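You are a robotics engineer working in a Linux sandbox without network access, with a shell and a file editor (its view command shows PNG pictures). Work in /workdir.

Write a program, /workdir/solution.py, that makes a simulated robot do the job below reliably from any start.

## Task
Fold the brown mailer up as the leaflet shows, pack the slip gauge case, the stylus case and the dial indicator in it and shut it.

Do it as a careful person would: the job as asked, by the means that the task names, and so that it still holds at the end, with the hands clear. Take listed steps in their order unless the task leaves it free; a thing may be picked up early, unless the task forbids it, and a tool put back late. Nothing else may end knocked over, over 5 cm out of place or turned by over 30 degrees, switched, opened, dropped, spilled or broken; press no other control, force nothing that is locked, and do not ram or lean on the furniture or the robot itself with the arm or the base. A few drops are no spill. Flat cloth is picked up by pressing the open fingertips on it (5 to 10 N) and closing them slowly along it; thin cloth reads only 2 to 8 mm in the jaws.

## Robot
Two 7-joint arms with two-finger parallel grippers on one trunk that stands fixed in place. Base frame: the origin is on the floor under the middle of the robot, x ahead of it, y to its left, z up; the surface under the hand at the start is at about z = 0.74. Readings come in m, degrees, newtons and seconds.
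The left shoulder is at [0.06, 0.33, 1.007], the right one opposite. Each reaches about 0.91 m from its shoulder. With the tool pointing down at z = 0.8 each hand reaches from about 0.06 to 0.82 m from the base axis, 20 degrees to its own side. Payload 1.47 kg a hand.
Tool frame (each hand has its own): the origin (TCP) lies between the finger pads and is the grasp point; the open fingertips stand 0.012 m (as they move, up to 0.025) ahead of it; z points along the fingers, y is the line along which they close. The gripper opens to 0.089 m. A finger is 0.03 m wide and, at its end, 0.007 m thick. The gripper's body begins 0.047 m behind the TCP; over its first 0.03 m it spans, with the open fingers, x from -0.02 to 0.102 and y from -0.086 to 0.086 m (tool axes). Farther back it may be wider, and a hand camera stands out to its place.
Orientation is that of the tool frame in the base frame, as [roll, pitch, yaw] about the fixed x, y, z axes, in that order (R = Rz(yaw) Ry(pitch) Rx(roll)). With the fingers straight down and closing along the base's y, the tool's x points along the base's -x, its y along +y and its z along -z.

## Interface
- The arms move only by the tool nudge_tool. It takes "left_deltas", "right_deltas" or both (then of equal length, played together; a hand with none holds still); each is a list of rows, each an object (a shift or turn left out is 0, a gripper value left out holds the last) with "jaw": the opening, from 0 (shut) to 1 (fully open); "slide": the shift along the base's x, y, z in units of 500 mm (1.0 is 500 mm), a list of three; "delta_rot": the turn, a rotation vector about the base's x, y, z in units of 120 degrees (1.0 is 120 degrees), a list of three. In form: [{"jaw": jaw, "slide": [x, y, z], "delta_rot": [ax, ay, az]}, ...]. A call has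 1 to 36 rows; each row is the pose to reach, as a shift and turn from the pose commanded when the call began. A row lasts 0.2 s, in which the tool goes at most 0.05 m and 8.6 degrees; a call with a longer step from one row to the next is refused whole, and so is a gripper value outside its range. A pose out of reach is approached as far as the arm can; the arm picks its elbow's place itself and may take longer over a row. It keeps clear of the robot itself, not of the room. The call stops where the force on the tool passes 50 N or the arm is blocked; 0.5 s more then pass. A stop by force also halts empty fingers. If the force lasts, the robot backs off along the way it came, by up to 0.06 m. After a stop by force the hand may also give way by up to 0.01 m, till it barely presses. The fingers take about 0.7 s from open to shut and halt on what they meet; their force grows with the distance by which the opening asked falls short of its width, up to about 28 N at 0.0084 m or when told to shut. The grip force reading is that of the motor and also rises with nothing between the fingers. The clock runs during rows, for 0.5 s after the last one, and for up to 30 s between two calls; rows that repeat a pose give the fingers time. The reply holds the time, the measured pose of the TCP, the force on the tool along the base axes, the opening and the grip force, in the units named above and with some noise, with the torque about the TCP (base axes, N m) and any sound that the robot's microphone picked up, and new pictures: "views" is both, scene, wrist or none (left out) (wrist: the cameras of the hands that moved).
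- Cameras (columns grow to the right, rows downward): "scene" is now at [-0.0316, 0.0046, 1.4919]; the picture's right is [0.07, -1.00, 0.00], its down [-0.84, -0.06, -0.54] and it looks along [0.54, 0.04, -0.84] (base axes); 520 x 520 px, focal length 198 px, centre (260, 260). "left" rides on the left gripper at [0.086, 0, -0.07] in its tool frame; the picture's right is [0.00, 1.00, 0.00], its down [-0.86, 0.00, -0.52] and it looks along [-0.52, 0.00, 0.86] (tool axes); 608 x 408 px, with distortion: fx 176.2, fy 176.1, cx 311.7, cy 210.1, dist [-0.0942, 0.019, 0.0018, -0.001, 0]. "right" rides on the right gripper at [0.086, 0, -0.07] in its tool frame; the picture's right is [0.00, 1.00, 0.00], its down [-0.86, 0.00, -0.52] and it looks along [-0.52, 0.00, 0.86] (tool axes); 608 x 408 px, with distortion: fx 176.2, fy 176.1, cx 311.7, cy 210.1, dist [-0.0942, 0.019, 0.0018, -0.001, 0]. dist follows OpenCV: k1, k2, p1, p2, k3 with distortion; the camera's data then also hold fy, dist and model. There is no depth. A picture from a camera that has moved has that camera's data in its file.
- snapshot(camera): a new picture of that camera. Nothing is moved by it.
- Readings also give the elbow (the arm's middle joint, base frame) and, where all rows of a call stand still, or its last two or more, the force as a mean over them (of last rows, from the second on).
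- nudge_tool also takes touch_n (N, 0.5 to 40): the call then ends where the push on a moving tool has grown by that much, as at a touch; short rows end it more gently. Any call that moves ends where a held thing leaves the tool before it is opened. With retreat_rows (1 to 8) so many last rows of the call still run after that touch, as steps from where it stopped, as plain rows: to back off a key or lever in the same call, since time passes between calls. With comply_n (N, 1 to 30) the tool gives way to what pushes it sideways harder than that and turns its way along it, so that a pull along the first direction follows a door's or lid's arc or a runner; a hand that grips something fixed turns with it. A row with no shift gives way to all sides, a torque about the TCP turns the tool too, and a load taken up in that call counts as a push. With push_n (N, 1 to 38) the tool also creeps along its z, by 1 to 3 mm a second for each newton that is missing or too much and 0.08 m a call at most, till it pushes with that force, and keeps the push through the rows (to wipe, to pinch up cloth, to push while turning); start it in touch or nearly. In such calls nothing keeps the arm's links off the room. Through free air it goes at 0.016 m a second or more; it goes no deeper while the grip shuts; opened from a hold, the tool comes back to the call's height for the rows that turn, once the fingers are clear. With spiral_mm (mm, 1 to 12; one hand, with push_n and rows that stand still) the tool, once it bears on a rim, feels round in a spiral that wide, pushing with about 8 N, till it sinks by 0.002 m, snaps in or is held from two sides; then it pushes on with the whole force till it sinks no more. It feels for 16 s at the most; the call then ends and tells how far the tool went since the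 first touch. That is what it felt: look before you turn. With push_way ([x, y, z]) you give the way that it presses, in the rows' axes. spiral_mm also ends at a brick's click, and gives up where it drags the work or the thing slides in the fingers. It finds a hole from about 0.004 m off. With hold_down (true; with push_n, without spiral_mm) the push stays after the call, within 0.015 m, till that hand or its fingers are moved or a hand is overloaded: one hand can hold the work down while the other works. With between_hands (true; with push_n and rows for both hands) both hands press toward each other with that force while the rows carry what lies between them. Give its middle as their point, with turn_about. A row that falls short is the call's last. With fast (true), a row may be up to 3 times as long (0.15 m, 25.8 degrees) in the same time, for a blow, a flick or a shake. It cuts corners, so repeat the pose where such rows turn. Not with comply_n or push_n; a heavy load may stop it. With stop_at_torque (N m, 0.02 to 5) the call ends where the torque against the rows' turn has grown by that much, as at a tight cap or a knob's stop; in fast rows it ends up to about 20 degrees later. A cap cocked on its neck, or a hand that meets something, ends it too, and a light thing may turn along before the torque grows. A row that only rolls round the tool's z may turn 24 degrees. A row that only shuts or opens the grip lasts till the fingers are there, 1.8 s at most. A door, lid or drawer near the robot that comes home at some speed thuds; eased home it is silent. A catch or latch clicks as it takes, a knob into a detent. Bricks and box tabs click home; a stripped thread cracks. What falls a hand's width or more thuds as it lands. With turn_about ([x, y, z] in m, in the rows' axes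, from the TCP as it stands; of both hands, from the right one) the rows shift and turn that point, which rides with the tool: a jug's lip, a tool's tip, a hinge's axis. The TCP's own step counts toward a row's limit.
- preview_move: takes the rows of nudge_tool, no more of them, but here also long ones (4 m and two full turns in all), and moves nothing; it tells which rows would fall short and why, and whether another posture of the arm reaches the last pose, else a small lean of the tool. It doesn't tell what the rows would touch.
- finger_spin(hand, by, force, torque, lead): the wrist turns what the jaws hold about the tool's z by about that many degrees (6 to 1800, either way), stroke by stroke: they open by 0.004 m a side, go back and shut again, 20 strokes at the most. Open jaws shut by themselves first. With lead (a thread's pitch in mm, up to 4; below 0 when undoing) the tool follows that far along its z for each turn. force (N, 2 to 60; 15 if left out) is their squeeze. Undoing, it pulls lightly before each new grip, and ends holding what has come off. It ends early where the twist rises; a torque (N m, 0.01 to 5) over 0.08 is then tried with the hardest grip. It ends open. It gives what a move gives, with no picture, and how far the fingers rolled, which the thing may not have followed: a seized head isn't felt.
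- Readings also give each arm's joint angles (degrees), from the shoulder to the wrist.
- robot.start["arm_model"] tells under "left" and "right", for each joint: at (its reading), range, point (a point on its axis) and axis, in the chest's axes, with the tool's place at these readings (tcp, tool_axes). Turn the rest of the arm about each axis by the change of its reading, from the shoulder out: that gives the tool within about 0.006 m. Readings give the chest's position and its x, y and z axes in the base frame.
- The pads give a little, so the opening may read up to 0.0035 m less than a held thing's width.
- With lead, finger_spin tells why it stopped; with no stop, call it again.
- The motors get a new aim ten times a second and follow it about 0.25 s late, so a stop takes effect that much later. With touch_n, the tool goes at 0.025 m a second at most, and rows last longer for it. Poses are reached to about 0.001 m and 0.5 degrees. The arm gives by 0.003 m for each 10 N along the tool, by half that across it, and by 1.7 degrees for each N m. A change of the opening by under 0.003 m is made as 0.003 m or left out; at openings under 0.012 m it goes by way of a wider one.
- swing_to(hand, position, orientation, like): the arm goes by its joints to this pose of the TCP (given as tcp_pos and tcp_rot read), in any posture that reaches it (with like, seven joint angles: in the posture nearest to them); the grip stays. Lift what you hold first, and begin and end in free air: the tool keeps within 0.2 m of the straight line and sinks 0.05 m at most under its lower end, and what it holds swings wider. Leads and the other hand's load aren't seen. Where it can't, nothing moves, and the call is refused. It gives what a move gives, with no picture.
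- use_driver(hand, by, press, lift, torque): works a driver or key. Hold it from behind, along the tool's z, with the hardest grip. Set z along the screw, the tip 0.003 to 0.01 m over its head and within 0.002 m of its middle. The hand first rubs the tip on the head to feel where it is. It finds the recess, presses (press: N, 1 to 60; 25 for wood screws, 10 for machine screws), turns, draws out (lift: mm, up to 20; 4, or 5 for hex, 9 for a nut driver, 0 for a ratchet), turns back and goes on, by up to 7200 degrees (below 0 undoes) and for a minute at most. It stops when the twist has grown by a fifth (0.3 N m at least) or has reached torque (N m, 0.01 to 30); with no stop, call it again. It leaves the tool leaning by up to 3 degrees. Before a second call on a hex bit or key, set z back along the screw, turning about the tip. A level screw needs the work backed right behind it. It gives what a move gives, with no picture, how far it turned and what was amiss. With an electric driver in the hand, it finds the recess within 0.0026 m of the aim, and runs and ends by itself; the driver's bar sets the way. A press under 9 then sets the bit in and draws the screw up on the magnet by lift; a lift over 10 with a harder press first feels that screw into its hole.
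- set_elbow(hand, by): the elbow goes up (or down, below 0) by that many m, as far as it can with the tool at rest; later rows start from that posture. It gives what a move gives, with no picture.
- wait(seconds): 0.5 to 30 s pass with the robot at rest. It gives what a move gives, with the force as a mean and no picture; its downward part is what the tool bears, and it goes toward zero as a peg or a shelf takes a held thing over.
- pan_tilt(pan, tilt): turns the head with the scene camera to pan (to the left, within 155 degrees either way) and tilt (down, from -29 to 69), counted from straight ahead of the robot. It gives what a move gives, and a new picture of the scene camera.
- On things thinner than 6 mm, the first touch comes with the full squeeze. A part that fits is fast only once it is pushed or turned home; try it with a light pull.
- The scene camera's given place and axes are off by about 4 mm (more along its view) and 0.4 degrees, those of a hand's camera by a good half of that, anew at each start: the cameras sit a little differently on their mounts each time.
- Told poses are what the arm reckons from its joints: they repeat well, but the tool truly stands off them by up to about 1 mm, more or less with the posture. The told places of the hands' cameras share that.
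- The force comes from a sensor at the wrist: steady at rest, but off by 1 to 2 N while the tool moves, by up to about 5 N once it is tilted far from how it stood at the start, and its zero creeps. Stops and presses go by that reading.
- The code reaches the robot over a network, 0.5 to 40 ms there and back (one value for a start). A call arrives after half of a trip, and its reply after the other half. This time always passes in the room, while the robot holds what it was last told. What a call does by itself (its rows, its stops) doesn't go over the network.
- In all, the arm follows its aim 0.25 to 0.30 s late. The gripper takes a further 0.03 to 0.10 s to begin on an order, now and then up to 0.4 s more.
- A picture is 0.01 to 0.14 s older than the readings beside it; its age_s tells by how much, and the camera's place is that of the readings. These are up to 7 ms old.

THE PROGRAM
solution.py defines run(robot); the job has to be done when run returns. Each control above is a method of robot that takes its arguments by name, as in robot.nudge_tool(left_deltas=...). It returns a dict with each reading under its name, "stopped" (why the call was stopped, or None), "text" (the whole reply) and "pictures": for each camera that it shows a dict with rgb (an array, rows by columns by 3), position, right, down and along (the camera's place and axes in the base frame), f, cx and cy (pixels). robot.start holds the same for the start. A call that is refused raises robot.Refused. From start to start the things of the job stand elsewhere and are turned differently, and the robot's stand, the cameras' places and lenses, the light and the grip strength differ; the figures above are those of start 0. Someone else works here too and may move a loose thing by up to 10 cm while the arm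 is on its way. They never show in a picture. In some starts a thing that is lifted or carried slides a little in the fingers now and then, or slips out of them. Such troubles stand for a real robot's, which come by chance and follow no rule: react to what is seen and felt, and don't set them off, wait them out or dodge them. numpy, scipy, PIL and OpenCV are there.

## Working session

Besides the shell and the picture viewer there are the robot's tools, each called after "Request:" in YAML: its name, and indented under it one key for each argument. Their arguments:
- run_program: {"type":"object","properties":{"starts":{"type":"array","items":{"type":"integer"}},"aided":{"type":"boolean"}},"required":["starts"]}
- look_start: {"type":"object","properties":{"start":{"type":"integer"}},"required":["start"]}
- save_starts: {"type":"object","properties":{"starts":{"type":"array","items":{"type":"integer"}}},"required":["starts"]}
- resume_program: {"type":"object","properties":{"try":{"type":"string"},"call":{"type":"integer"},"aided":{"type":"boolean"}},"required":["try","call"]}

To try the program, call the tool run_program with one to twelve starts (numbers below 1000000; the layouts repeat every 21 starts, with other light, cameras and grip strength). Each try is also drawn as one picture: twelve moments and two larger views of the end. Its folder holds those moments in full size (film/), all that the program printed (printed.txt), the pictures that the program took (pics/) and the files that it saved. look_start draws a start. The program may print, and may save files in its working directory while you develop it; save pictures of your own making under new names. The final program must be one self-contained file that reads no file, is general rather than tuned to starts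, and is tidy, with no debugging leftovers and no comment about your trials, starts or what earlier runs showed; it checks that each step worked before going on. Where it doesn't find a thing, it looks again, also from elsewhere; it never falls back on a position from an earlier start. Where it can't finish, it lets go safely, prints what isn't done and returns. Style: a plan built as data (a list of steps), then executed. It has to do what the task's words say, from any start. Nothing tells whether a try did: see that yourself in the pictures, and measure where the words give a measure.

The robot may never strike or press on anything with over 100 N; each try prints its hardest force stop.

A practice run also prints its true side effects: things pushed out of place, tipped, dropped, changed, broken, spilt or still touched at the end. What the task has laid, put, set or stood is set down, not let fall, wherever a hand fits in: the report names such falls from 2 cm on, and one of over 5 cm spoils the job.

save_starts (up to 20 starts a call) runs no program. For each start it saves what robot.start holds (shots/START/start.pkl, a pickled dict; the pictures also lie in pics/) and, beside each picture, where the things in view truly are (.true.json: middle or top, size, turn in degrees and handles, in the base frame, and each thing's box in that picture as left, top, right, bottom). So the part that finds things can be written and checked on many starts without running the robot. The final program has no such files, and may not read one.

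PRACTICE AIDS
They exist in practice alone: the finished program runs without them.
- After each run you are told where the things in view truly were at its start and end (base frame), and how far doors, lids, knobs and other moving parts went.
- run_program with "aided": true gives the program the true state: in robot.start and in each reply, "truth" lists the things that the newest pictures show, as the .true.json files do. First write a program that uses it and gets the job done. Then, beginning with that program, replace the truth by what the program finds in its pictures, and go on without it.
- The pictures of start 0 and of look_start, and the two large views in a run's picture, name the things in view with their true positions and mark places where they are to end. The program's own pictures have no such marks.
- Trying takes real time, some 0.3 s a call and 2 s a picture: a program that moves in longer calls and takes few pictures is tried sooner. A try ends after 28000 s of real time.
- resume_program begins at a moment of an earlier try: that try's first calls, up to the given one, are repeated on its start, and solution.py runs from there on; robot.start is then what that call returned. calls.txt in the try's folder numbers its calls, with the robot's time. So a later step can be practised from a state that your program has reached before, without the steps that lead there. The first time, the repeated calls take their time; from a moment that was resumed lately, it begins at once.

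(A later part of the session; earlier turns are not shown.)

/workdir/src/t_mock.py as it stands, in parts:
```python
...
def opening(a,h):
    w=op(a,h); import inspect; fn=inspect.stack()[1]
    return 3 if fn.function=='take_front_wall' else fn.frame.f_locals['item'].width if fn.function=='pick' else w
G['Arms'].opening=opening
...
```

```bash
cd /workdir/src; sed -i "s/return 3 if fn.function=='take_front_wall' else/return 3 if fn.function in('take_front_wall','<genexpr>') else/" t_mock.py; for n in 0 13 16 20; do [ -d ../shots/$n ] && timeout 200 python3 t_mock.py $n 2>&1 | tail -3 & done; wait
```

```text
The mailer is folded, packed and shut.
0 [456. -12. -80.] [495. -10. -90.] 324 t482 c235 p40 dial[489 444] slip[ 414 -476] styl[ 579 -476] S lim:23lq7
The mailer is folded, packed and shut.
16 [472. -34. -62.] [495. -10. -90.] 320 t486 c237 p40 slip[ 470 -472] dial[560 438] styl[ 665 -472] S lim:23lq7
The mailer is folded, packed and shut.
13 [ 443.  -80. -112.] [470. -60. -90.] 324 t491 c237 p40 slip[ 459 -520] styl[ 624 -520] dial[444 390] S lim:17rq7 lim:18rq7 lim:23lq7
```

Request:
run_program:
  starts: [21,34,13,2,3,5,7,8,9,11,12,14]
  aided: true

```text
start 21: the program ran to its end; ended at 501 s after 281 calls; force stops 0; side effects: none; picture: runs/047_start21/film.png
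truly, at the start (base frame, m): brown mailer middle [0.456, -0.012, 0.741], turned -80.0 degrees; slip gauge case middle [0.395, -0.264, 0.749], turned -12.0 degrees; brown mailer inside top [0.46, -0.012, 0.743], turned -80.0 degrees; stylus case middle [0.587, -0.245, 0.748], turned 27.0 degrees; dial indicator middle [0.487, 0.352, 0.748], turned 144.0 degrees; brown mailer left wall top middle [0.426, 0.152, 0.741], turned to 0.0 degrees (shut 90.0, open 0.0); brown mailer left outer wall middle [0.432, 0.117, 0.741], turned to 0.0 degrees (shut 90.0, open 0.0); brown mailer left inner wall middle [0.42, 0.187, 0.741], turned to 0.0 degrees (shut 90.0, open 0.0); brown mailer left back ear middle [0.525, 0.125, 0.741], turned to 0.0 degrees (shut 90.0, open 0.0); brown mailer left front ear middle [0.343, 0.092, 0.741], turned to -0.0 degrees (shut 90.0, open 0.0); brown mailer right front ear middle [0.386, -0.149, 0.741], turned to -0.0 degrees (shut 90.0, open 0.0); brown mailer right wall top middle [0.485, -0.176, 0.741], turned to 0.0 degrees (shut 90.0, open 0.0); brown mailer right outer wall middle [0.479, -0.141, 0.741], turned to 0.0 degrees (shut 90.0, open 0.0); brown mailer right inner wall middle [0.492, -0.211, 0.741], turned to 0.0 degrees (shut 90.0, open 0.0); brown mailer back wall middle [0.548, 0.005, 0.741], turned to -0.0 degrees (shut 90.0, open 0.0); brown mailer left lid wing middle [0.62, 0.131, 0.741], turned to 0.0 degrees (shut 90.0, open 0.0)
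truly, at the end (base frame, m): brown mailer left wall top middle [0.493, 0.086, 0.806], turned to 92.5 degrees (shut 90.0, open 0.0); brown mailer right wall top middle [0.496, -0.104, 0.806], turned to 92.3 degrees (shut 90.0, open 0.0); brown mailer left lid wing middle [0.494, 0.078, 0.78], turned to 89.1 degrees (shut 90.0, open 0.0); brown mailer left outer wall middle [0.493, 0.09, 0.774], turned to 89.6 degrees (shut 90.0, open 0.0); brown mailer left inner wall middle [0.493, 0.082, 0.774], turned to 86.9 degrees (shut 90.0, open 0.0); brown mailer lid middle [0.495, -0.009, 0.804], turned to 91.0 degrees (shut 90.0, open 0.0); brown mailer right outer wall middle [0.496, -0.107, 0.774], turned to 89.6 degrees (shut 90.0, open 0.0); brown mailer right lid wing middle [0.496, -0.097, 0.78], turned to 88.5 degrees (shut 90.0, open 0.0); brown mailer right inner wall middle [0.496, -0.101, 0.774], turned to 87.5 degrees (shut 90.0, open 0.0); brown mailer front wall middle [0.433, -0.01, 0.774], turned to 89.2 degrees (shut 90.0, open 0.0); brown mailer tuck flap middle [0.436, -0.01, 0.773], turned to 88.6 degrees (shut 90.0, open 0.0); brown mailer back wall middle [0.555, -0.008, 0.774], turned to 91.2 degrees (shut 90.0, open 0.0)
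truly, parts that move: brown mailer left wall top turns from 90 (shut) to 0 (open) degrees: 0 at the start, -0.7 to 99 on the way, 92.5 at the end; brown mailer left outer wall turns from 90 (shut) to 0 (open) degrees: 0 at the start, -0.1 to 90.4 on the way, 89.6 at the end; brown mailer left inner wall turns from 90 (shut) to 0 (open) degrees: 0 at the start, 0 to 109.1 on the way, 86.9 at the end; brown mailer left back ear turns from 90 (shut) to 0 (open) degrees: 0 at the start, -6.5 to 172 on the way, 89.6 at the end; brown mailer left front ear turns from 90 (shut) to 0 (open) degrees: -0 at the start, -1 to 172 on the way, 89.5 at the end; brown mailer right front ear turns from 90 (shut) to 0 (open) degrees: -0 at the start, -0.7 to 172 on the way, 89.5 at the end; brown mailer right wall top turns from 90 (shut) to 0 (open) degrees: 0 at the start, 0 to 98.6 on the way, 92.3 at the end; brown mailer right outer wall turns from 90 (shut) to 0 (open) degrees: 0 at the start, 0 to 90.4 on the way, 89.6 at the end
The mailer is folded, packed and shut.

start 34: the program ran to its end; ended at 139 s after 90 calls; force stops 1, the hardest at 50 N; side effects: none; picture: runs/047_start34/film.png
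truly, at the start (base frame, m): brown mailer middle [0.443, -0.08, 0.741], turned -112.0 degrees; slip gauge case middle [0.448, -0.427, 0.749], turned 70.0 degrees; brown mailer inside top [0.447, -0.081, 0.743], turned -112.0 degrees; stylus case middle [0.651, -0.335, 0.748], turned 172.0 degrees; dial indicator middle [0.432, 0.229, 0.748], turned -171.0 degrees; brown mailer left outer wall middle [0.493, 0.042, 0.741], turned to 0.0 degrees (shut 90.0, open 0.0); brown mailer left wall top middle [0.506, 0.075, 0.741], turned to 0.0 degrees (shut 90.0, open 0.0); brown mailer left front ear middle [0.404, 0.069, 0.741], turned to -0.0 degrees (shut 90.0, open 0.0); brown mailer left inner wall middle [0.52, 0.107, 0.741], turned to 0.0 degrees (shut 90.0, open 0.0); brown mailer left back ear middle [0.576, -0.001, 0.741], turned to 0.0 degrees (shut 90.0, open 0.0); brown mailer front wall middle [0.357, -0.044, 0.741], turned to 0.0 degrees (shut 90.0, open 0.0); brown mailer right inner wall middle [0.367, -0.267, 0.741], turned to 0.0 degrees (shut 90.0, open 0.0); brown mailer back wall middle [0.531, -0.115, 0.741], turned to -0.0 degrees (shut 90.0, open 0.0); brown mailer right back ear middle [0.483, -0.228, 0.741], turned to 0.0 degrees (shut 90.0, open 0.0); brown mailer right lid wing middle [0.575, -0.253, 0.741], turned to 0.0 degrees (shut 90.0, open 0.0); brown mailer right wall top middle [0.38, -0.234, 0.741], turned to 0.0 degrees (shut 90.0, open 0.0)
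truly, at the end (base frame, m): brown mailer middle [0.474, -0.053, 0.741], turned -95.0 degrees; slip gauge case middle [0.455, -0.519, 0.749], turned 125.0 degrees; brown mailer inside top [0.478, -0.053, 0.743], turned -95.0 degrees; stylus case middle [0.637, -0.52, 0.748], turned -55.0 degrees; dial indicator middle [0.465, 0.404, 0.748], turned 147.0 degrees; brown mailer back wall middle [0.568, -0.061, 0.742], turned to 0.0 degrees (shut 90.0, open 0.0); brown mailer front wall middle [0.38, -0.044, 0.744], turned to 3.9 degrees (shut 90.0, open 0.0); brown mailer left front ear middle [0.392, 0.078, 0.744], turned to 0.0 degrees (shut 90.0, open 0.0); brown mailer lid middle [0.659, -0.069, 0.742], turned to -0.0 degrees (shut 90.0, open 0.0); brown mailer right back ear middle [0.555, -0.183, 0.742], turned to 0.2 degrees (shut 90.0, open 0.0); brown mailer left back ear middle [0.577, 0.061, 0.742], turned to 0.4 degrees (shut 90.0, open 0.0); brown mailer right outer wall middle [0.462, -0.183, 0.742], turned to 0.0 degrees (shut 90.0, open 0.0); brown mailer right lid wing middle [0.65, -0.18, 0.742], turned to 0.1 degrees (shut 90.0, open 0.0); brown mailer right front ear middle [0.371, -0.166, 0.744], turned to 0.0 degrees (shut 90.0, open 0.0); brown mailer left outer wall middle [0.485, 0.078, 0.742], turned to 0.1 degrees (shut 90.0, open 0.0); brown mailer left lid wing middle [0.67, 0.042, 0.742], turned to 0.1 degrees (shut 90.0, open 0.0)
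truly, parts that move: brown mailer left outer wall turns from 90 (shut) to 0 (open) degrees: 0 at the start, 0 to 0.2 on the way, 0.1 at the end; brown mailer left wall top turns from 90 (shut) to 0 (open) degrees: 0 at the start, 0 to 0.1 on the way, 0.1 at the end; brown mailer left front ear turns from 90 (shut) to 0 (open) degrees: -0 at the start, -0 to -0 on the way, 0 at the end; brown mailer left inner wall turns from 90 (shut) to 0 (open) degrees: 0 at the start, 0 to 0 on the way, 0 at the end; brown mailer left back ear turns from 90 (shut) to 0 (open) degrees: 0 at the start, 0 to 0.4 on the way, 0.4 at the end; brown mailer front wall turns from 90 (shut) to 0 (open) degrees: 0 at the start, 0 to 8.3 on the way, 3.9 at the end; brown mailer right inner wall turns from 90 (shut) to 0 (open) degrees: 0 at the start, 0 to 0 on the way, -0 at the end; brown mailer back wall turns from 90 (shut) to 0 (open) degrees: -0 at the start, -0 to -0 on the way, 0 at the end
Could not fold the front wall up: stopped in row 4 (right hand): the force on the tool passed its limit at 50 N (the readings are from after the stop); the commanded pose is now the measured one.
Not done: fold the front wall up; fold the back wall up; fold the right ears in; let go of the front wall; fold the left ears in; set the walls square; roll the right wall over its ears; click the right tabs home; take hold of the right wall; let go of the left ears; roll the left wall over its ears; click the left tabs home; let go of the right wall; bring the elbows up; pack the slip gauge case; pack the stylus case; pack the dial indicator; fold the wings in; take hold of the tuck flap; fold the tuck flap; shut the lid.

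start 13: the program ran to its end; ended at 293 s after 204 calls; force stops 0; side effects: none; picture: runs/047_start13/film.png
truly, at the start (base frame, m): brown mailer middle [0.443, -0.08, 0.741], turned -112.0 degrees; slip gauge case middle [0.448, -0.427, 0.749], turned 70.0 degrees; brown mailer inside top [0.447, -0.081, 0.743], turned -112.0 degrees; stylus case middle [0.651, -0.335, 0.748], turned 172.0 degrees; dial indicator middle [0.432, 0.229, 0.748], turned -171.0 degrees; brown mailer left outer wall middle [0.493, 0.042, 0.741], turned to 0.0 degrees (shut 90.0, open 0.0); brown mailer left wall top middle [0.506, 0.075, 0.741], turned to 0.0 degrees (shut 90.0, open 0.0); brown mailer left front ear middle [0.404, 0.069, 0.741], turned to -0.0 degrees (shut 90.0, open 0.0); brown mailer left inner wall middle [0.52, 0.107, 0.741], turned to 0.0 degrees (shut 90.0, open 0.0); brown mailer left back ear middle [0.576, -0.001, 0.741], turned to 0.0 degrees (shut 90.0, open 0.0); brown mailer front wall middle [0.357, -0.044, 0.741], turned to 0.0 degrees (shut 90.0, open 0.0); brown mailer back wall middle [0.531, -0.115, 0.741], turned to -0.0 degrees (shut 90.0, open 0.0); brown mailer left lid wing middle [0.659, -0.047, 0.741], turned to 0.0 degrees (shut 90.0, open 0.0); brown mailer right inner wall middle [0.367, -0.267, 0.741], turned to 0.0 degrees (shut 90.0, open 0.0); brown mailer right back ear middle [0.483, -0.228, 0.741], turned to 0.0 degrees (shut 90.0, open 0.0); brown mailer right lid wing middle [0.575, -0.253, 0.741], turned to 0.0 degrees (shut 90.0, open 0.0)
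truly, at the end (base frame, m): brown mailer middle [0.443, -0.08, 0.741], turned -112.0 degrees; slip gauge case middle [0.456, -0.516, 0.749], turned 125.0 degrees; brown mailer inside top [0.447, -0.081, 0.743], turned -112.0 degrees; stylus case middle [0.651, -0.335, 0.748], turned 172.0 degrees; dial indicator middle [0.432, 0.229, 0.748], turned -171.0 degrees; brown mailer right back ear middle [0.483, -0.228, 0.741], turned to 0.0 degrees (shut 90.0, open 0.0); brown mailer right outer wall middle [0.394, -0.201, 0.741], turned to 0.0 degrees (shut 90.0, open 0.0); brown mailer right wall top middle [0.38, -0.234, 0.741], turned to 0.0 degrees (shut 90.0, open 0.0); brown mailer right lid wing middle [0.575, -0.253, 0.741], turned to 0.0 degrees (shut 90.0, open 0.0); brown mailer right inner wall middle [0.367, -0.267, 0.741], turned to 0.0 degrees (shut 90.0, open 0.0); brown mailer back wall middle [0.531, -0.115, 0.741], turned to -0.0 degrees (shut 90.0, open 0.0); brown mailer left inner wall middle [0.52, 0.107, 0.741], turned to 0.0 degrees (shut 90.0, open 0.0); brown mailer left wall top middle [0.506, 0.075, 0.741], turned to 0.0 degrees (shut 90.0, open 0.0); brown mailer lid middle [0.616, -0.15, 0.741], turned to -0.0 degrees (shut 90.0, open 0.0); brown mailer left front ear middle [0.404, 0.069, 0.741], turned to -0.0 degrees (shut 90.0, open 0.0); brown mailer right front ear middle [0.311, -0.158, 0.741], turned to -0.0 degrees (shut 90.0, open 0.0)
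truly, parts that move: brown mailer left outer wall turns from 90 (shut) to 0 (open) degrees: 0 at the start, 0 to 0 on the way, 0 at the end; brown mailer left wall top turns from 90 (shut) to 0 (open) degrees: 0 at the start, 0 to 0 on the way, 0 at the end; brown mailer left front ear turns from 90 (shut) to 0 (open) degrees: -0 at the start, -0 to -0 on the way, -0 at the end; brown mailer left inner wall turns from 90 (shut) to 0 (open) degrees: 0 at the start, 0 to 0 on the way, 0 at the end; brown mailer left back ear turns from 90 (shut) to 0 (open) degrees: 0 at the start, 0 to 0 on the way, 0 at the end; brown mailer front wall turns from 90 (shut) to 0 (open) degrees: 0 at the start, 0 to 0 on the way, 0 at the end; brown mailer back wall turns from 90 (shut) to 0 (open) degrees: -0 at the start, -0 to -0 on the way, -0 at the end; brown mailer left lid wing turns from 90 (shut) to 0 (open) degrees: 0 at the start, 0 to 0 on the way, 0 at the end
Could not make room and slide the blank to the work place: the blank does not come to the work place.
Not done: make room and slide the blank to the work place; calibrate the hand cameras; fold the front wall up; fold the back wall up; fold the right ears in; let go of the front wall; fold the left ears in; set the walls square; roll the right wall over its ears; click the right tabs home; take hold of the right wall; let go of the left ears; roll the left wall over its ears; click the left tabs home; let go of the right wall; bring the elbows up; pack the slip gauge case; pack the stylus case; pack the dial indicator; fold the wings in; take hold of the tuck flap; fold the tuck flap; shut the lid.

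start 2: the program ran to its end; ended at 508 s after 280 calls; force stops 0; side effects: dp slips was dropped, not set down; slip gauge case was let fall 7 cm into its place; picture: runs/047_start2/film.png
truly, at the start (base frame, m): brown mailer middle [0.531, -0.12, 0.741], turned -57.0 degrees; slip gauge case middle [0.764, -0.301, 0.749], turned 99.0 degrees; brown mailer inside top [0.534, -0.118, 0.743], turned -57.0 degrees; stylus case middle [0.611, -0.393, 0.748], turned 36.0 degrees; dial indicator middle [0.665, 0.35, 0.748], turned -178.0 degrees; brown mailer left inner wall middle [0.421, 0.05, 0.741], turned to 0.0 degrees (shut 90.0, open 0.0); brown mailer left wall top middle [0.44, 0.02, 0.741], turned to 0.0 degrees (shut 90.0, open 0.0); brown mailer left outer wall middle [0.459, -0.01, 0.741], turned to 0.0 degrees (shut 90.0, open 0.0); brown mailer left back ear middle [0.542, 0.033, 0.741], turned to 0.0 degrees (shut 90.0, open 0.0); brown mailer left front ear middle [0.386, -0.068, 0.741], turned to -0.0 degrees (shut 90.0, open 0.0); brown mailer left lid wing middle [0.627, 0.075, 0.741], turned to 0.0 degrees (shut 90.0, open 0.0); brown mailer back wall middle [0.61, -0.069, 0.741], turned to -0.0 degrees (shut 90.0, open 0.0); brown mailer lid middle [0.687, -0.018, 0.741], turned to -0.0 degrees (shut 90.0, open 0.0); brown mailer front wall middle [0.452, -0.171, 0.741], turned to 0.0 degrees (shut 90.0, open 0.0); brown mailer right front ear middle [0.52, -0.273, 0.741], turned to -0.0 degrees (shut 90.0, open 0.0); brown mailer right outer wall middle [0.602, -0.23, 0.741], turned to 0.0 degrees (shut 90.0, open 0.0)
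truly, at the end (base frame, m): brown mailer left wall top middle [0.489, 0.086, 0.806], turned to 92.4 degrees (shut 90.0, open 0.0); brown mailer right wall top middle [0.49, -0.104, 0.806], turned to 91.6 degrees (shut 90.0, open 0.0); brown mailer left lid wing middle [0.486, 0.079, 0.789], turned to 88.9 degrees (shut 90.0, open 0.0); brown mailer lid middle [0.49, -0.009, 0.813], turned to 82.4 degrees (shut 90.0, open 0.0); brown mailer left outer wall middle [0.489, 0.09, 0.774], turned to 89.6 degrees (shut 90.0, open 0.0); brown mailer right lid wing middle [0.488, -0.096, 0.789], turned to 88.9 degrees (shut 90.0, open 0.0); brown mailer right outer wall middle [0.491, -0.107, 0.774], turned to 89.6 degrees (shut 90.0, open 0.0); brown mailer tuck flap middle [0.431, -0.009, 0.791], turned to 96.3 degrees (shut 90.0, open 0.0); brown mailer front wall middle [0.428, -0.009, 0.774], turned to 89.2 degrees (shut 90.0, open 0.0); brown mailer back wall middle [0.551, -0.008, 0.774], turned to 91.2 degrees (shut 90.0, open 0.0)
truly, parts that move: brown mailer left inner wall turns from 90 (shut) to 0 (open) degrees: 0 at the start, 0 to 109.3 on the way, 87 at the end; brown mailer left wall top turns from 90 (shut) to 0 (open) degrees: 0 at the start, -0.7 to 98.6 on the way, 92.4 at the end; brown mailer left outer wall turns from 90 (shut) to 0 (open) degrees: 0 at the start, -0.2 to 90.4 on the way, 89.6 at the end; brown mailer left back ear turns from 90 (shut) to 0 (open) degrees: 0 at the start, -6.2 to 172 on the way, 89.6 at the end; brown mailer left front ear turns from 90 (shut) to 0 (open) degrees: -0 at the start, -1.2 to 172 on the way, 89.5 at the end; brown mailer left lid wing turns from 90 (shut) to 0 (open) degrees: 0 at the start, -4.5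 to 90.7 on the way, 88.9 at the end; brown mailer back wall turns from 90 (shut) to 0 (open) degrees: -0 at the start, -0.5 to 91.2 on the way, 91.2 at the end; brown mailer lid turns from 90 (shut) to 0 (open) degrees: -0 at the start, -2.9 to 82.4 on the way, 82.4 at the end
Could not shut the lid: the lid does not stay shut.
Not done: shut the lid.

start 3: the program ran to its end; ended at 552 s after 310 calls; force stops 0; side effects: none; picture: runs/047_start3/film.png
truly, at the start (base frame, m): brown mailer middle [0.568, -0.117, 0.741], turned -140.0 degrees; slip gauge case middle [0.354, -0.309, 0.749], turned 143.0 degrees; brown mailer inside top [0.571, -0.12, 0.743], turned -140.0 degrees; stylus case middle [0.469, -0.378, 0.748], turned 73.0 degrees; dial indicator middle [0.4, 0.201, 0.748], turned 48.0 degrees; brown mailer right lid wing middle [0.603, -0.332, 0.741], turned to 0.0 degrees (shut 90.0, open 0.0); brown mailer right back ear middle [0.534, -0.267, 0.741], turned to 0.0 degrees (shut 90.0, open 0.0); brown mailer front wall middle [0.508, -0.045, 0.741], turned to 0.0 degrees (shut 90.0, open 0.0); brown mailer right inner wall middle [0.413, -0.247, 0.741], turned to 0.0 degrees (shut 90.0, open 0.0); brown mailer left front ear middle [0.603, 0.032, 0.741], turned to -0.0 degrees (shut 90.0, open 0.0); brown mailer right wall top middle [0.44, -0.224, 0.741], turned to 0.0 degrees (shut 90.0, open 0.0); brown mailer right front ear middle [0.415, -0.124, 0.741], turned to -0.0 degrees (shut 90.0, open 0.0); brown mailer right outer wall middle [0.468, -0.201, 0.741], turned to 0.0 degrees (shut 90.0, open 0.0); brown mailer lid middle [0.688, -0.261, 0.741], turned to -0.0 degrees (shut 90.0, open 0.0); brown mailer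 left outer wall middle [0.669, -0.034, 0.741], turned to 0.0 degrees (shut 90.0, open 0.0); brown mailer back wall middle [0.629, -0.19, 0.741], turned to -0.0 degrees (shut 90.0, open 0.0)
truly, at the end (base frame, m): brown mailer left wall top middle [0.477, 0.085, 0.806], turned to 90.8 degrees (shut 90.0, open 0.0); brown mailer right wall top middle [0.477, -0.106, 0.806], turned to 90.5 degrees (shut 90.0, open 0.0); brown mailer left lid wing middle [0.477, 0.077, 0.78], turned to 89.1 degrees (shut 90.0, open 0.0); brown mailer left outer wall middle [0.477, 0.088, 0.774], turned to 89.6 degrees (shut 90.0, open 0.0); brown mailer left inner wall middle [0.477, 0.081, 0.774], turned to 88.5 degrees (shut 90.0, open 0.0); brown mailer lid middle [0.477, -0.01, 0.804], turned to 91.0 degrees (shut 90.0, open 0.0); brown mailer right outer wall middle [0.477, -0.109, 0.774], turned to 89.6 degrees (shut 90.0, open 0.0); brown mailer right lid wing middle [0.477, -0.098, 0.78], turned to 89.1 degrees (shut 90.0, open 0.0); brown mailer right inner wall middle [0.477, -0.102, 0.774], turned to 88.9 degrees (shut 90.0, open 0.0); brown mailer front wall middle [0.415, -0.01, 0.774], turned to 89.2 degrees (shut 90.0, open 0.0); brown mailer tuck flap middle [0.418, -0.01, 0.773], turned to 88.6 degrees (shut 90.0, open 0.0); brown mailer back wall middle [0.538, -0.01, 0.774], turned to 91.2 degrees (shut 90.0, open 0.0)
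truly, parts that move: brown mailer right lid wing turns from 90 (shut) to 0 (open) degrees: 0 at the start, -4.7 to 90.4 on the way, 89.1 at the end; brown mailer right back ear turns from 90 (shut) to 0 (open) degrees: 0 at the start, -5.9 to 172 on the way, 89.5 at the end; brown mailer front wall turns from 90 (shut) to 0 (open) degrees: 0 at the start, 0 to 135.7 on the way, 89.2 at the end; brown mailer right inner wall turns from 90 (shut) to 0 (open) degrees: 0 at the start, 0 to 102.4 on the way, 88.9 at the end; brown mailer left front ear turns from 90 (shut) to 0 (open) degrees: -0 at the start, -2 to 172 on the way, 89.5 at the end; brown mailer right wall top turns from 90 (shut) to 0 (open) degrees: 0 at the start, 0 to 98.5 on the way, 90.5 at the end; brown mailer right front ear turns from 90 (shut) to 0 (open) degrees: -0 at the start, -2 to 172 on the way, 89.7 at the end; brown mailer right outer wall turns from 90 (shut) to 0 (open) degrees: 0 at the start, 0 to 90.4 on the way, 89.6 at the end
The mailer is folded, packed and shut.

start 5: the program ran to its end; ended at 58 s after 38 calls; force stops 0; side effects: none; picture: runs/047_start5/film.png
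truly, at the start (base frame, m): brown mailer middle [0.533, 0.061, 0.741], turned -72.0 degrees; slip gauge case middle [0.455, -0.161, 0.749], turned -162.0 degrees; brown mailer inside top [0.537, 0.062, 0.743], turned -72.0 degrees; stylus case middle [0.38, -0.051, 0.748], turned -154.0 degrees; dial indicator middle [0.654, 0.423, 0.748], turned 61.0 degrees; brown mailer left inner wall middle [0.47, 0.253, 0.741], turned to 0.0 degrees (shut 90.0, open 0.0); brown mailer left wall top middle [0.481, 0.22, 0.741], turned to 0.0 degrees (shut 90.0, open 0.0); brown mailer left outer wall middle [0.492, 0.186, 0.741], turned to 0.0 degrees (shut 90.0, open 0.0); brown mailer left back ear middle [0.583, 0.206, 0.741], turned to 0.0 degrees (shut 90.0, open 0.0); brown mailer left front ear middle [0.407, 0.149, 0.741], turned to -0.0 degrees (shut 90.0, open 0.0); brown mailer left lid wing middle [0.677, 0.225, 0.741], turned to 0.0 degrees (shut 90.0, open 0.0); brown mailer back wall middle [0.623, 0.09, 0.741], turned to -0.0 degrees (shut 90.0, open 0.0); brown mailer front wall middle [0.444, 0.032, 0.741], turned to 0.0 degrees (shut 90.0, open 0.0); brown mailer right front ear middle [0.483, -0.084, 0.741], turned to -0.0 degrees (shut 90.0, open 0.0); brown mailer lid middle [0.71, 0.119, 0.741], turned to -0.0 degrees (shut 90.0, open 0.0); brown mailer right outer wall middle [0.574, -0.063, 0.741], turned to 0.0 degrees (shut 90.0, open 0.0)
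truly, at the end (base frame, m): brown mailer middle [0.533, 0.061, 0.741], turned -72.0 degrees; slip gauge case middle [0.47, -0.473, 0.749], turned -55.0 degrees; brown mailer inside top [0.537, 0.062, 0.743], turned -72.0 degrees; stylus case middle [0.589, -0.472, 0.748], turned -55.0 degrees; dial indicator middle [0.654, 0.423, 0.748], turned 61.0 degrees; leaflet middle [0.876, 0.526, 0.873], turned -93.0 degrees; brown mailer left lid wing middle [0.677, 0.225, 0.741], turned to 0.0 degrees (shut 90.0, open 0.0); brown mailer right front ear middle [0.483, -0.084, 0.741], turned to -0.0 degrees (shut 90.0, open 0.0); brown mailer right inner wall middle [0.596, -0.131, 0.741], turned to 0.0 degrees (shut 90.0, open 0.0); brown mailer tuck flap middle [0.795, 0.147, 0.741], turned to -0.0 degrees (shut 90.0, open 0.0); brown mailer right wall top middle [0.585, -0.097, 0.741], turned to 0.0 degrees (shut 90.0, open 0.0); brown mailer left back ear middle [0.583, 0.206, 0.741], turned to 0.0 degrees (shut 90.0, open 0.0); brown mailer lid middle [0.71, 0.119, 0.741], turned to -0.0 degrees (shut 90.0, open 0.0); brown mailer right outer wall middle [0.574, -0.063, 0.741], turned to 0.0 degrees (shut 90.0, open 0.0); brown mailer back wall middle [0.623, 0.09, 0.741], turned to -0.0 degrees (shut 90.0, open 0.0); brown mailer front wall middle [0.444, 0.032, 0.741], turned to 0.0 degrees (shut 90.0, open 0.0)
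truly, parts that move: brown mailer left inner wall turns from 90 (shut) to 0 (open) degrees: 0 at the start, 0 to 0 on the way, 0 at the end; brown mailer left wall top turns from 90 (shut) to 0 (open) degrees: 0 at the start, 0 to 0 on the way, 0 at the end; brown mailer left outer wall turns from 90 (shut) to 0 (open) degrees: 0 at the start, 0 to 0 on the way, 0 at the end; brown mailer left back ear turns from 90 (shut) to 0 (open) degrees: 0 at the start, 0 to 0 on the way, 0 at the end; brown mailer left front ear turns from 90 (shut) to 0 (open) degrees: -0 at the start, -0 to -0 on the way, -0 at the end; brown mailer left lid wing turns from 90 (shut) to 0 (open) degrees: 0 at the start, 0 to 0 on the way, 0 at the end; brown mailer back wall turns from 90 (shut) to 0 (open) degrees: -0 at the start, -0 to -0 on the way, -0 at the end; brown mailer front wall turns from 90 (shut) to 0 (open) degrees: 0 at the start, 0 to 0 on the way, 0 at the end
Could not make room and slide the blank to the work place: the left hand fell short by 351 mm and 51 degrees.
Not done: make room and slide the blank to the work place; calibrate the hand cameras; fold the front wall up; fold the back wall up; fold the right ears in; let go of the front wall; fold the left ears in; set the walls square; roll the right wall over its ears; click the right tabs home; take hold of the right wall; let go of the left ears; roll the left wall over its ears; click the left tabs home; let go of the right wall; bring the elbows up; pack the slip gauge case; pack the stylus case; pack the dial indicator; fold the wings in; take hold of the tuck flap; fold the tuck flap; shut the lid.

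start 7: the program ran to its end; ended at 492 s after 268 calls; force stops 0; side effects: none; picture: runs/047_start7/film.png
truly, at the start (base frame, m): brown mailer middle [0.46, 0.044, 0.741], turned -85.0 degrees; slip gauge case middle [0.461, -0.33, 0.749], turned 128.0 degrees; brown mailer inside top [0.464, 0.044, 0.743], turned -85.0 degrees; stylus case middle [0.682, -0.268, 0.748], turned -74.0 degrees; dial indicator middle [0.582, 0.28, 0.748], turned 108.0 degrees; brown mailer right inner wall middle [0.476, -0.157, 0.741], turned to 0.0 degrees (shut 90.0, open 0.0); brown mailer left outer wall middle [0.45, 0.175, 0.741], turned to 0.0 degrees (shut 90.0, open 0.0); brown mailer right wall top middle [0.473, -0.122, 0.741], turned to 0.0 degrees (shut 90.0, open 0.0); brown mailer left wall top middle [0.447, 0.21, 0.741], turned to 0.0 degrees (shut 90.0, open 0.0); brown mailer left front ear middle [0.358, 0.159, 0.741], turned to -0.0 degrees (shut 90.0, open 0.0); brown mailer left back ear middle [0.543, 0.173, 0.741], turned to 0.0 degrees (shut 90.0, open 0.0); brown mailer front wall middle [0.367, 0.037, 0.741], turned to 0.0 degrees (shut 90.0, open 0.0); brown mailer back wall middle [0.554, 0.052, 0.741], turned to -0.0 degrees (shut 90.0, open 0.0); brown mailer right outer wall middle [0.47, -0.087, 0.741], turned to 0.0 degrees (shut 90.0, open 0.0); brown mailer left inner wall middle [0.444, 0.246, 0.741], turned to 0.0 degrees (shut 90.0, open 0.0); brown mailer right front ear middle [0.377, -0.085, 0.741], turned to -0.0 degrees (shut 90.0, open 0.0)
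truly, at the end (base frame, m): brown mailer left wall top middle [0.498, 0.089, 0.806], turned to 92.0 degrees (shut 90.0, open 0.0); brown mailer right wall top middle [0.497, -0.101, 0.806], turned to 91.7 degrees (shut 90.0, open 0.0); brown mailer left lid wing middle [0.499, 0.081, 0.78], turned to 89.1 degrees (shut 90.0, open 0.0); brown mailer left outer wall middle [0.498, 0.093, 0.774], turned to 89.6 degrees (shut 90.0, open 0.0); brown mailer left inner wall middle [0.498, 0.085, 0.774], turned to 87.3 degrees (shut 90.0, open 0.0); brown mailer lid middle [0.498, -0.006, 0.804], turned to 91.0 degrees (shut 90.0, open 0.0); brown mailer right outer wall middle [0.497, -0.104, 0.774], turned to 89.6 degrees (shut 90.0, open 0.0); brown mailer right lid wing middle [0.498, -0.093, 0.78], turned to 89.1 degrees (shut 90.0, open 0.0); brown mailer right inner wall middle [0.497, -0.097, 0.774], turned to 87.6 degrees (shut 90.0, open 0.0); brown mailer front wall middle [0.436, -0.006, 0.774], turned to 89.2 degrees (shut 90.0, open 0.0); brown mailer tuck flap middle [0.439, -0.006, 0.773], turned to 88.6 degrees (shut 90.0, open 0.0); brown mailer back wall middle [0.559, -0.006, 0.774], turned to 91.2 degrees (shut 90.0, open 0.0)
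truly, parts that move: brown mailer right inner wall turns from 90 (shut) to 0 (open) degrees: 0 at the start, -0.1 to 104.4 on the way, 87.6 at the end; brown mailer left outer wall turns from 90 (shut) to 0 (open) degrees: 0 at the start, -0.2 to 90.4 on the way, 89.6 at the end; brown mailer right wall top turns from 90 (shut) to 0 (open) degrees: 0 at the start, 0 to 98.7 on the way, 91.7 at the end; brown mailer left wall top turns from 90 (shut) to 0 (open) degrees: 0 at the start, -0.7 to 99.1 on the way, 92 at the end; brown mailer left front ear turns from 90 (shut) to 0 (open) degrees: -0 at the start, -1.3 to 172 on the way, 89.5 at the end; brown mailer left back ear turns from 90 (shut) to 0 (open) degrees: 0 at the start, -6 to 172 on the way, 89.6 at the end; brown mailer front wall turns from 90 (shut) to 0 (open) degrees: 0 at the start, 0 to 134.8 on the way, 89.2 at the end; brown mailer back wall turns from 90 (shut) to 0 (open) degrees: -0 at the start, -0.5 to 91.2 on the way, 91.2 at the end
The mailer is folded, packed and shut.

start 8: the program ran to its end; ended at 497 s after 276 calls; force stops 0; side effects: none; picture: runs/047_start8/film.png
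truly, at the start (base frame, m): brown mailer middle [0.46, 0.08, 0.741], turned -57.0 degrees; slip gauge case middle [0.344, -0.241, 0.749], turned 14.0 degrees; brown mailer inside top [0.463, 0.083, 0.743], turned -57.0 degrees; stylus case middle [0.541, -0.206, 0.748], turned 148.0 degrees; dial indicator middle [0.421, 0.407, 0.748], turned 74.0 degrees; brown mailer left outer wall middle [0.389, 0.191, 0.741], turned to 0.0 degrees (shut 90.0, open 0.0); brown mailer left back ear middle [0.471, 0.234, 0.741], turned to 0.0 degrees (shut 90.0, open 0.0); brown mailer left wall top middle [0.369, 0.221, 0.741], turned to 0.0 degrees (shut 90.0, open 0.0); brown mailer left inner wall middle [0.35, 0.25, 0.741], turned to 0.0 degrees (shut 90.0, open 0.0); brown mailer back wall middle [0.539, 0.131, 0.741], turned to -0.0 degrees (shut 90.0, open 0.0); brown mailer left front ear middle [0.315, 0.133, 0.741], turned to -0.0 degrees (shut 90.0, open 0.0); brown mailer right front ear middle [0.448, -0.073, 0.741], turned to -0.0 degrees (shut 90.0, open 0.0); brown mailer front wall middle [0.381, 0.03, 0.741], turned to 0.0 degrees (shut 90.0, open 0.0); brown mailer left lid wing middle [0.557, 0.275, 0.741], turned to 0.0 degrees (shut 90.0, open 0.0); brown mailer right inner wall middle [0.569, -0.089, 0.741], turned to 0.0 degrees (shut 90.0, open 0.0); brown mailer lid middle [0.616, 0.181, 0.741], turned to -0.0 degrees (shut 90.0, open 0.0)
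truly, at the end (base frame, m): brown mailer left wall top middle [0.496, 0.085, 0.806], turned to 90.9 degrees (shut 90.0, open 0.0); brown mailer right wall top middle [0.494, -0.105, 0.806], turned to 91.3 degrees (shut 90.0, open 0.0); brown mailer left lid wing middle [0.496, 0.078, 0.78], turned to 89.1 degrees (shut 90.0, open 0.0); brown mailer left outer wall middle [0.496, 0.089, 0.774], turned to 89.6 degrees (shut 90.0, open 0.0); brown mailer left inner wall middle [0.496, 0.082, 0.774], turned to 88.4 degrees (shut 90.0, open 0.0); brown mailer lid middle [0.495, -0.01, 0.804], turned to 91.0 degrees (shut 90.0, open 0.0); brown mailer right outer wall middle [0.494, -0.108, 0.774], turned to 89.6 degrees (shut 90.0, open 0.0); brown mailer right lid wing middle [0.494, -0.097, 0.78], turned to 89.0 degrees (shut 90.0, open 0.0); brown mailer right inner wall middle [0.494, -0.101, 0.774], turned to 88.1 degrees (shut 90.0, open 0.0); brown mailer front wall middle [0.433, -0.009, 0.774], turned to 89.2 degrees (shut 90.0, open 0.0); brown mailer back wall middle [0.556, -0.01, 0.774], turned to 91.2 degrees (shut 90.0, open 0.0)
truly, parts that move: brown mailer left outer wall turns from 90 (shut) to 0 (open) degrees: 0 at the start, -0.2 to 90.4 on the way, 89.6 at the end; brown mailer left back ear turns from 90 (shut) to 0 (open) degrees: 0 at the start, -6.3 to 172 on the way, 89.6 at the end; brown mailer left wall top turns from 90 (shut) to 0 (open) degrees: 0 at the start, -0.7 to 98.3 on the way, 90.9 at the end; brown mailer left inner wall turns from 90 (shut) to 0 (open) degrees: 0 at the start, 0 to 108.8 on the way, 88.4 at the end; brown mailer back wall turns from 90 (shut) to 0 (open) degrees: -0 at the start, -0.5 to 91.2 on the way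, 91.2 at the end; brown mailer left front ear turns from 90 (shut) to 0 (open) degrees: -0 at the start, -0.5 to 172 on the way, 89.5 at the end; brown mailer right front ear turns from 90 (shut) to 0 (open) degrees: -0 at the start, -0.2 to 172 on the way, 89.7 at the end; brown mailer front wall turns from 90 (shut) to 0 (open) degrees: 0 at the start, 0 to 134 on the way, 89.2 at the end
The mailer is folded, packed and shut.

start 9: the program ran to its end; ended at 281 s after 168 calls; force stops 0; side effects: none; picture: runs/047_start9/film.png
truly, at the start (base frame, m): brown mailer middle [0.468, -0.032, 0.741], turned -106.0 degrees; slip gauge case middle [0.486, -0.341, 0.749], turned -47.0 degrees; brown mailer inside top [0.472, -0.033, 0.743], turned -106.0 degrees; stylus case middle [0.707, -0.271, 0.748], turned -86.0 degrees; dial indicator middle [0.556, 0.395, 0.748], turned 161.0 degrees; brown mailer right inner wall middle [0.412, -0.226, 0.741], turned to 0.0 degrees (shut 90.0, open 0.0); brown mailer right wall top middle [0.422, -0.192, 0.741], turned to 0.0 degrees (shut 90.0, open 0.0); brown mailer right back ear middle [0.523, -0.175, 0.741], turned to 0.0 degrees (shut 90.0, open 0.0); brown mailer right outer wall middle [0.432, -0.158, 0.741], turned to 0.0 degrees (shut 90.0, open 0.0); brown mailer right lid wing middle [0.617, -0.191, 0.741], turned to 0.0 degrees (shut 90.0, open 0.0); brown mailer left front ear middle [0.413, 0.112, 0.741], turned to -0.0 degrees (shut 90.0, open 0.0); brown mailer left wall top middle [0.515, 0.128, 0.741], turned to 0.0 degrees (shut 90.0, open 0.0); brown mailer left inner wall middle [0.525, 0.162, 0.741], turned to 0.0 degrees (shut 90.0, open 0.0); brown mailer left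 outer wall middle [0.505, 0.094, 0.741], turned to 0.0 degrees (shut 90.0, open 0.0); brown mailer right front ear middle [0.345, -0.124, 0.741], turned to -0.0 degrees (shut 90.0, open 0.0); brown mailer front wall middle [0.378, -0.006, 0.741], turned to 0.0 degrees (shut 90.0, open 0.0)
truly, at the end (base frame, m): brown mailer middle [0.498, -0.006, 0.742], turned -88.0 degrees; slip gauge case middle [0.484, -0.468, 0.749], turned -55.0 degrees; brown mailer inside top [0.502, -0.006, 0.743], turned -88.0 degrees; stylus case middle [0.679, -0.468, 0.748], turned -55.0 degrees; dial indicator middle [0.554, 0.457, 0.748], turned 147.0 degrees; brown mailer right front ear middle [0.427, -0.131, 0.77], turned to -1.1 degrees (shut 90.0, open 0.0); brown mailer left front ear middle [0.42, 0.114, 0.77], turned to -1.2 degrees (shut 90.0, open 0.0); brown mailer right outer wall middle [0.502, -0.137, 0.742], turned to 0.4 degrees (shut 90.0, open 0.0); brown mailer right wall top middle [0.503, -0.173, 0.742], turned to 0.1 degrees (shut 90.0, open 0.0); brown mailer left outer wall middle [0.494, 0.125, 0.742], turned to -0.0 degrees (shut 90.0, open 0.0); brown mailer left wall top middle [0.493, 0.161, 0.742], turned to -0.6 degrees (shut 90.0, open 0.0); brown mailer right inner wall middle [0.504, -0.208, 0.742], turned to -0.0 degrees (shut 90.0, open 0.0); brown mailer left inner wall middle [0.492, 0.196, 0.741], turned to 0.6 degrees (shut 90.0, open 0.0); brown mailer front wall middle [0.424, -0.008, 0.771], turned to 67.2 degrees (shut 90.0, open 0.0); brown mailer left back ear middle [0.587, 0.119, 0.742], turned to 1.2 degrees (shut 90.0, open 0.0); brown mailer right back ear middle [0.594, -0.126, 0.742], turned to 1.3 degrees (shut 90.0, open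 0.0)
truly, parts that move: brown mailer right inner wall turns from 90 (shut) to 0 (open) degrees: 0 at the start, 0 to 0 on the way, -0 at the end; brown mailer right wall top turns from 90 (shut) to 0 (open) degrees: 0 at the start, 0 to 0.2 on the way, 0.1 at the end; brown mailer right back ear turns from 90 (shut) to 0 (open) degrees: 0 at the start, 0 to 1.4 on the way, 1.3 at the end; brown mailer right outer wall turns from 90 (shut) to 0 (open) degrees: 0 at the start, 0 to 0.8 on the way, 0.4 at the end; brown mailer right lid wing turns from 90 (shut) to 0 (open) degrees: 0 at the start, 0 to 4.8 on the way, 1.2 at the end; brown mailer left front ear turns from 90 (shut) to 0 (open) degrees: -0 at the start, -1.2 to -0 on the way, -1.2 at the end; brown mailer left wall top turns from 90 (shut) to 0 (open) degrees: 0 at the start, -0.6 to 3.8 on the way, -0.6 at the end; brown mailer left inner wall turns from 90 (shut) to 0 (open) degrees: 0 at the start, 0 to 0.7 on the way, 0.6 at the end
Could not fold the back wall up: the back wall does not stay up.
Not done: fold the back wall up; fold the right ears in; let go of the front wall; fold the left ears in; set the walls square; roll the right wall over its ears; click the right tabs home; take hold of the right wall; let go of the left ears; roll the left wall over its ears; click the left tabs home; let go of the right wall; bring the elbows up; pack the slip gauge case; pack the stylus case; pack the dial indicator; fold the wings in; take hold of the tuck flap; fold the tuck flap; shut the lid.

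start 11: the program ran to its end; ended at 567 s after 314 calls; force stops 0; side effects: none; picture: runs/047_start11/film.png
truly, at the start (base frame, m): brown mailer middle [0.482, -0.116, 0.741], turned -82.0 degrees; slip gauge case middle [0.65, -0.44, 0.749], turned 90.0 degrees; brown mailer inside top [0.486, -0.116, 0.743], turned -82.0 degrees; stylus case middle [0.662, -0.304, 0.748], turned 13.0 degrees; dial indicator middle [0.615, 0.178, 0.748], turned 77.0 degrees; brown mailer right inner wall middle [0.509, -0.317, 0.741], turned to 0.0 degrees (shut 90.0, open 0.0); brown mailer right wall top middle [0.505, -0.282, 0.741], turned to 0.0 degrees (shut 90.0, open 0.0); brown mailer right outer wall middle [0.5, -0.246, 0.741], turned to 0.0 degrees (shut 90.0, open 0.0); brown mailer right back ear middle [0.59, -0.225, 0.741], turned to 0.0 degrees (shut 90.0, open 0.0); brown mailer right front ear middle [0.407, -0.25, 0.741], turned to -0.0 degrees (shut 90.0, open 0.0); brown mailer right lid wing middle [0.683, -0.201, 0.741], turned to 0.0 degrees (shut 90.0, open 0.0); brown mailer left inner wall middle [0.455, 0.084, 0.741], turned to 0.0 degrees (shut 90.0, open 0.0); brown mailer back wall middle [0.575, -0.104, 0.741], turned to -0.0 degrees (shut 90.0, open 0.0); brown mailer left wall top middle [0.459, 0.049, 0.741], turned to 0.0 degrees (shut 90.0, open 0.0); brown mailer front wall middle [0.389, -0.129, 0.741], turned to 0.0 degrees (shut 90.0, open 0.0); brown mailer left front ear middle [0.374, -0.008, 0.741], turned to -0.0 degrees (shut 90.0, open 0.0)
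truly, at the end (base frame, m): brown mailer left wall top middle [0.497, 0.055, 0.806], turned to 91.6 degrees (shut 90.0, open 0.0); brown mailer right wall top middle [0.496, -0.136, 0.806], turned to 91.4 degrees (shut 90.0, open 0.0); brown mailer left lid wing middle [0.497, 0.047, 0.78], turned to 89.1 degrees (shut 90.0, open 0.0); brown mailer left outer wall middle [0.497, 0.058, 0.774], turned to 89.6 degrees (shut 90.0, open 0.0); brown mailer left inner wall middle [0.497, 0.051, 0.774], turned to 87.8 degrees (shut 90.0, open 0.0); brown mailer lid middle [0.497, -0.041, 0.804], turned to 91.0 degrees (shut 90.0, open 0.0); brown mailer right outer wall middle [0.496, -0.139, 0.774], turned to 89.6 degrees (shut 90.0, open 0.0); brown mailer right lid wing middle [0.497, -0.128, 0.78], turned to 88.7 degrees (shut 90.0, open 0.0); brown mailer right inner wall middle [0.496, -0.132, 0.774], turned to 88.3 degrees (shut 90.0, open 0.0); brown mailer front wall middle [0.435, -0.04, 0.774], turned to 89.2 degrees (shut 90.0, open 0.0); brown mailer back wall middle [0.557, -0.041, 0.774], turned to 91.2 degrees (shut 90.0, open 0.0)
truly, parts that move: brown mailer right inner wall turns from 90 (shut) to 0 (open) degrees: 0 at the start, 0 to 109.3 on the way, 88.3 at the end; brown mailer right wall top turns from 90 (shut) to 0 (open) degrees: 0 at the start, 0 to 98 on the way, 91.4 at the end; brown mailer right outer wall turns from 90 (shut) to 0 (open) degrees: 0 at the start, 0 to 90.4 on the way, 89.6 at the end; brown mailer right back ear turns from 90 (shut) to 0 (open) degrees: 0 at the start, -6 to 172 on the way, 89.6 at the end; brown mailer right front ear turns from 90 (shut) to 0 (open) degrees: -0 at the start, -1.4 to 172 on the way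, 89.5 at the end; brown mailer right lid wing turns from 90 (shut) to 0 (open) degrees: 0 at the start, -4.2 to 90.7 on the way, 88.7 at the end; brown mailer left inner wall turns from 90 (shut) to 0 (open) degrees: 0 at the start, 0 to 109.3 on the way, 87.8 at the end; brown mailer back wall turns from 90 (shut) to 0 (open) degrees: -0 at the start, -0.5 to 91.2 on the way, 91.2 at the end
The mailer is folded, packed and shut.

start 12: the program ran to its end; ended at 337 s after 199 calls; force stops 0; side effects: none; picture: runs/047_start12/film.png
truly, at the start (base frame, m): brown mailer middle [0.588, 0.067, 0.741], turned 100.0 degrees; slip gauge case middle [0.625, -0.296, 0.749], turned 166.0 degrees; brown mailer inside top [0.584, 0.066, 0.743], turned 100.0 degrees; stylus case middle [0.482, -0.221, 0.748], turned 147.0 degrees; dial indicator middle [0.559, 0.422, 0.748], turned 74.0 degrees; brown mailer left lid wing middle [0.423, -0.075, 0.741], turned to 0.0 degrees (shut 90.0, open 0.0); brown mailer left back ear middle [0.518, -0.07, 0.741], turned to 0.0 degrees (shut 90.0, open 0.0); brown mailer lid middle [0.405, 0.034, 0.741], turned to -0.0 degrees (shut 90.0, open 0.0); brown mailer left wall top middle [0.618, -0.097, 0.741], turned to 0.0 degrees (shut 90.0, open 0.0); brown mailer left inner wall middle [0.624, -0.132, 0.741], turned to 0.0 degrees (shut 90.0, open 0.0); brown mailer left outer wall middle [0.611, -0.062, 0.741], turned to 0.0 degrees (shut 90.0, open 0.0); brown mailer back wall middle [0.496, 0.05, 0.741], turned to -0.0 degrees (shut 90.0, open 0.0); brown mailer tuck flap middle [0.317, 0.019, 0.741], turned to -0.0 degrees (shut 90.0, open 0.0); brown mailer right back ear middle [0.476, 0.171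, 0.741], turned to 0.0 degrees (shut 90.0, open 0.0); brown mailer right lid wing middle [0.384, 0.144, 0.741], turned to 0.0 degrees (shut 90.0, open 0.0); brown mailer right outer wall middle [0.565, 0.196, 0.741], turned to 0.0 degrees (shut 90.0, open 0.0)
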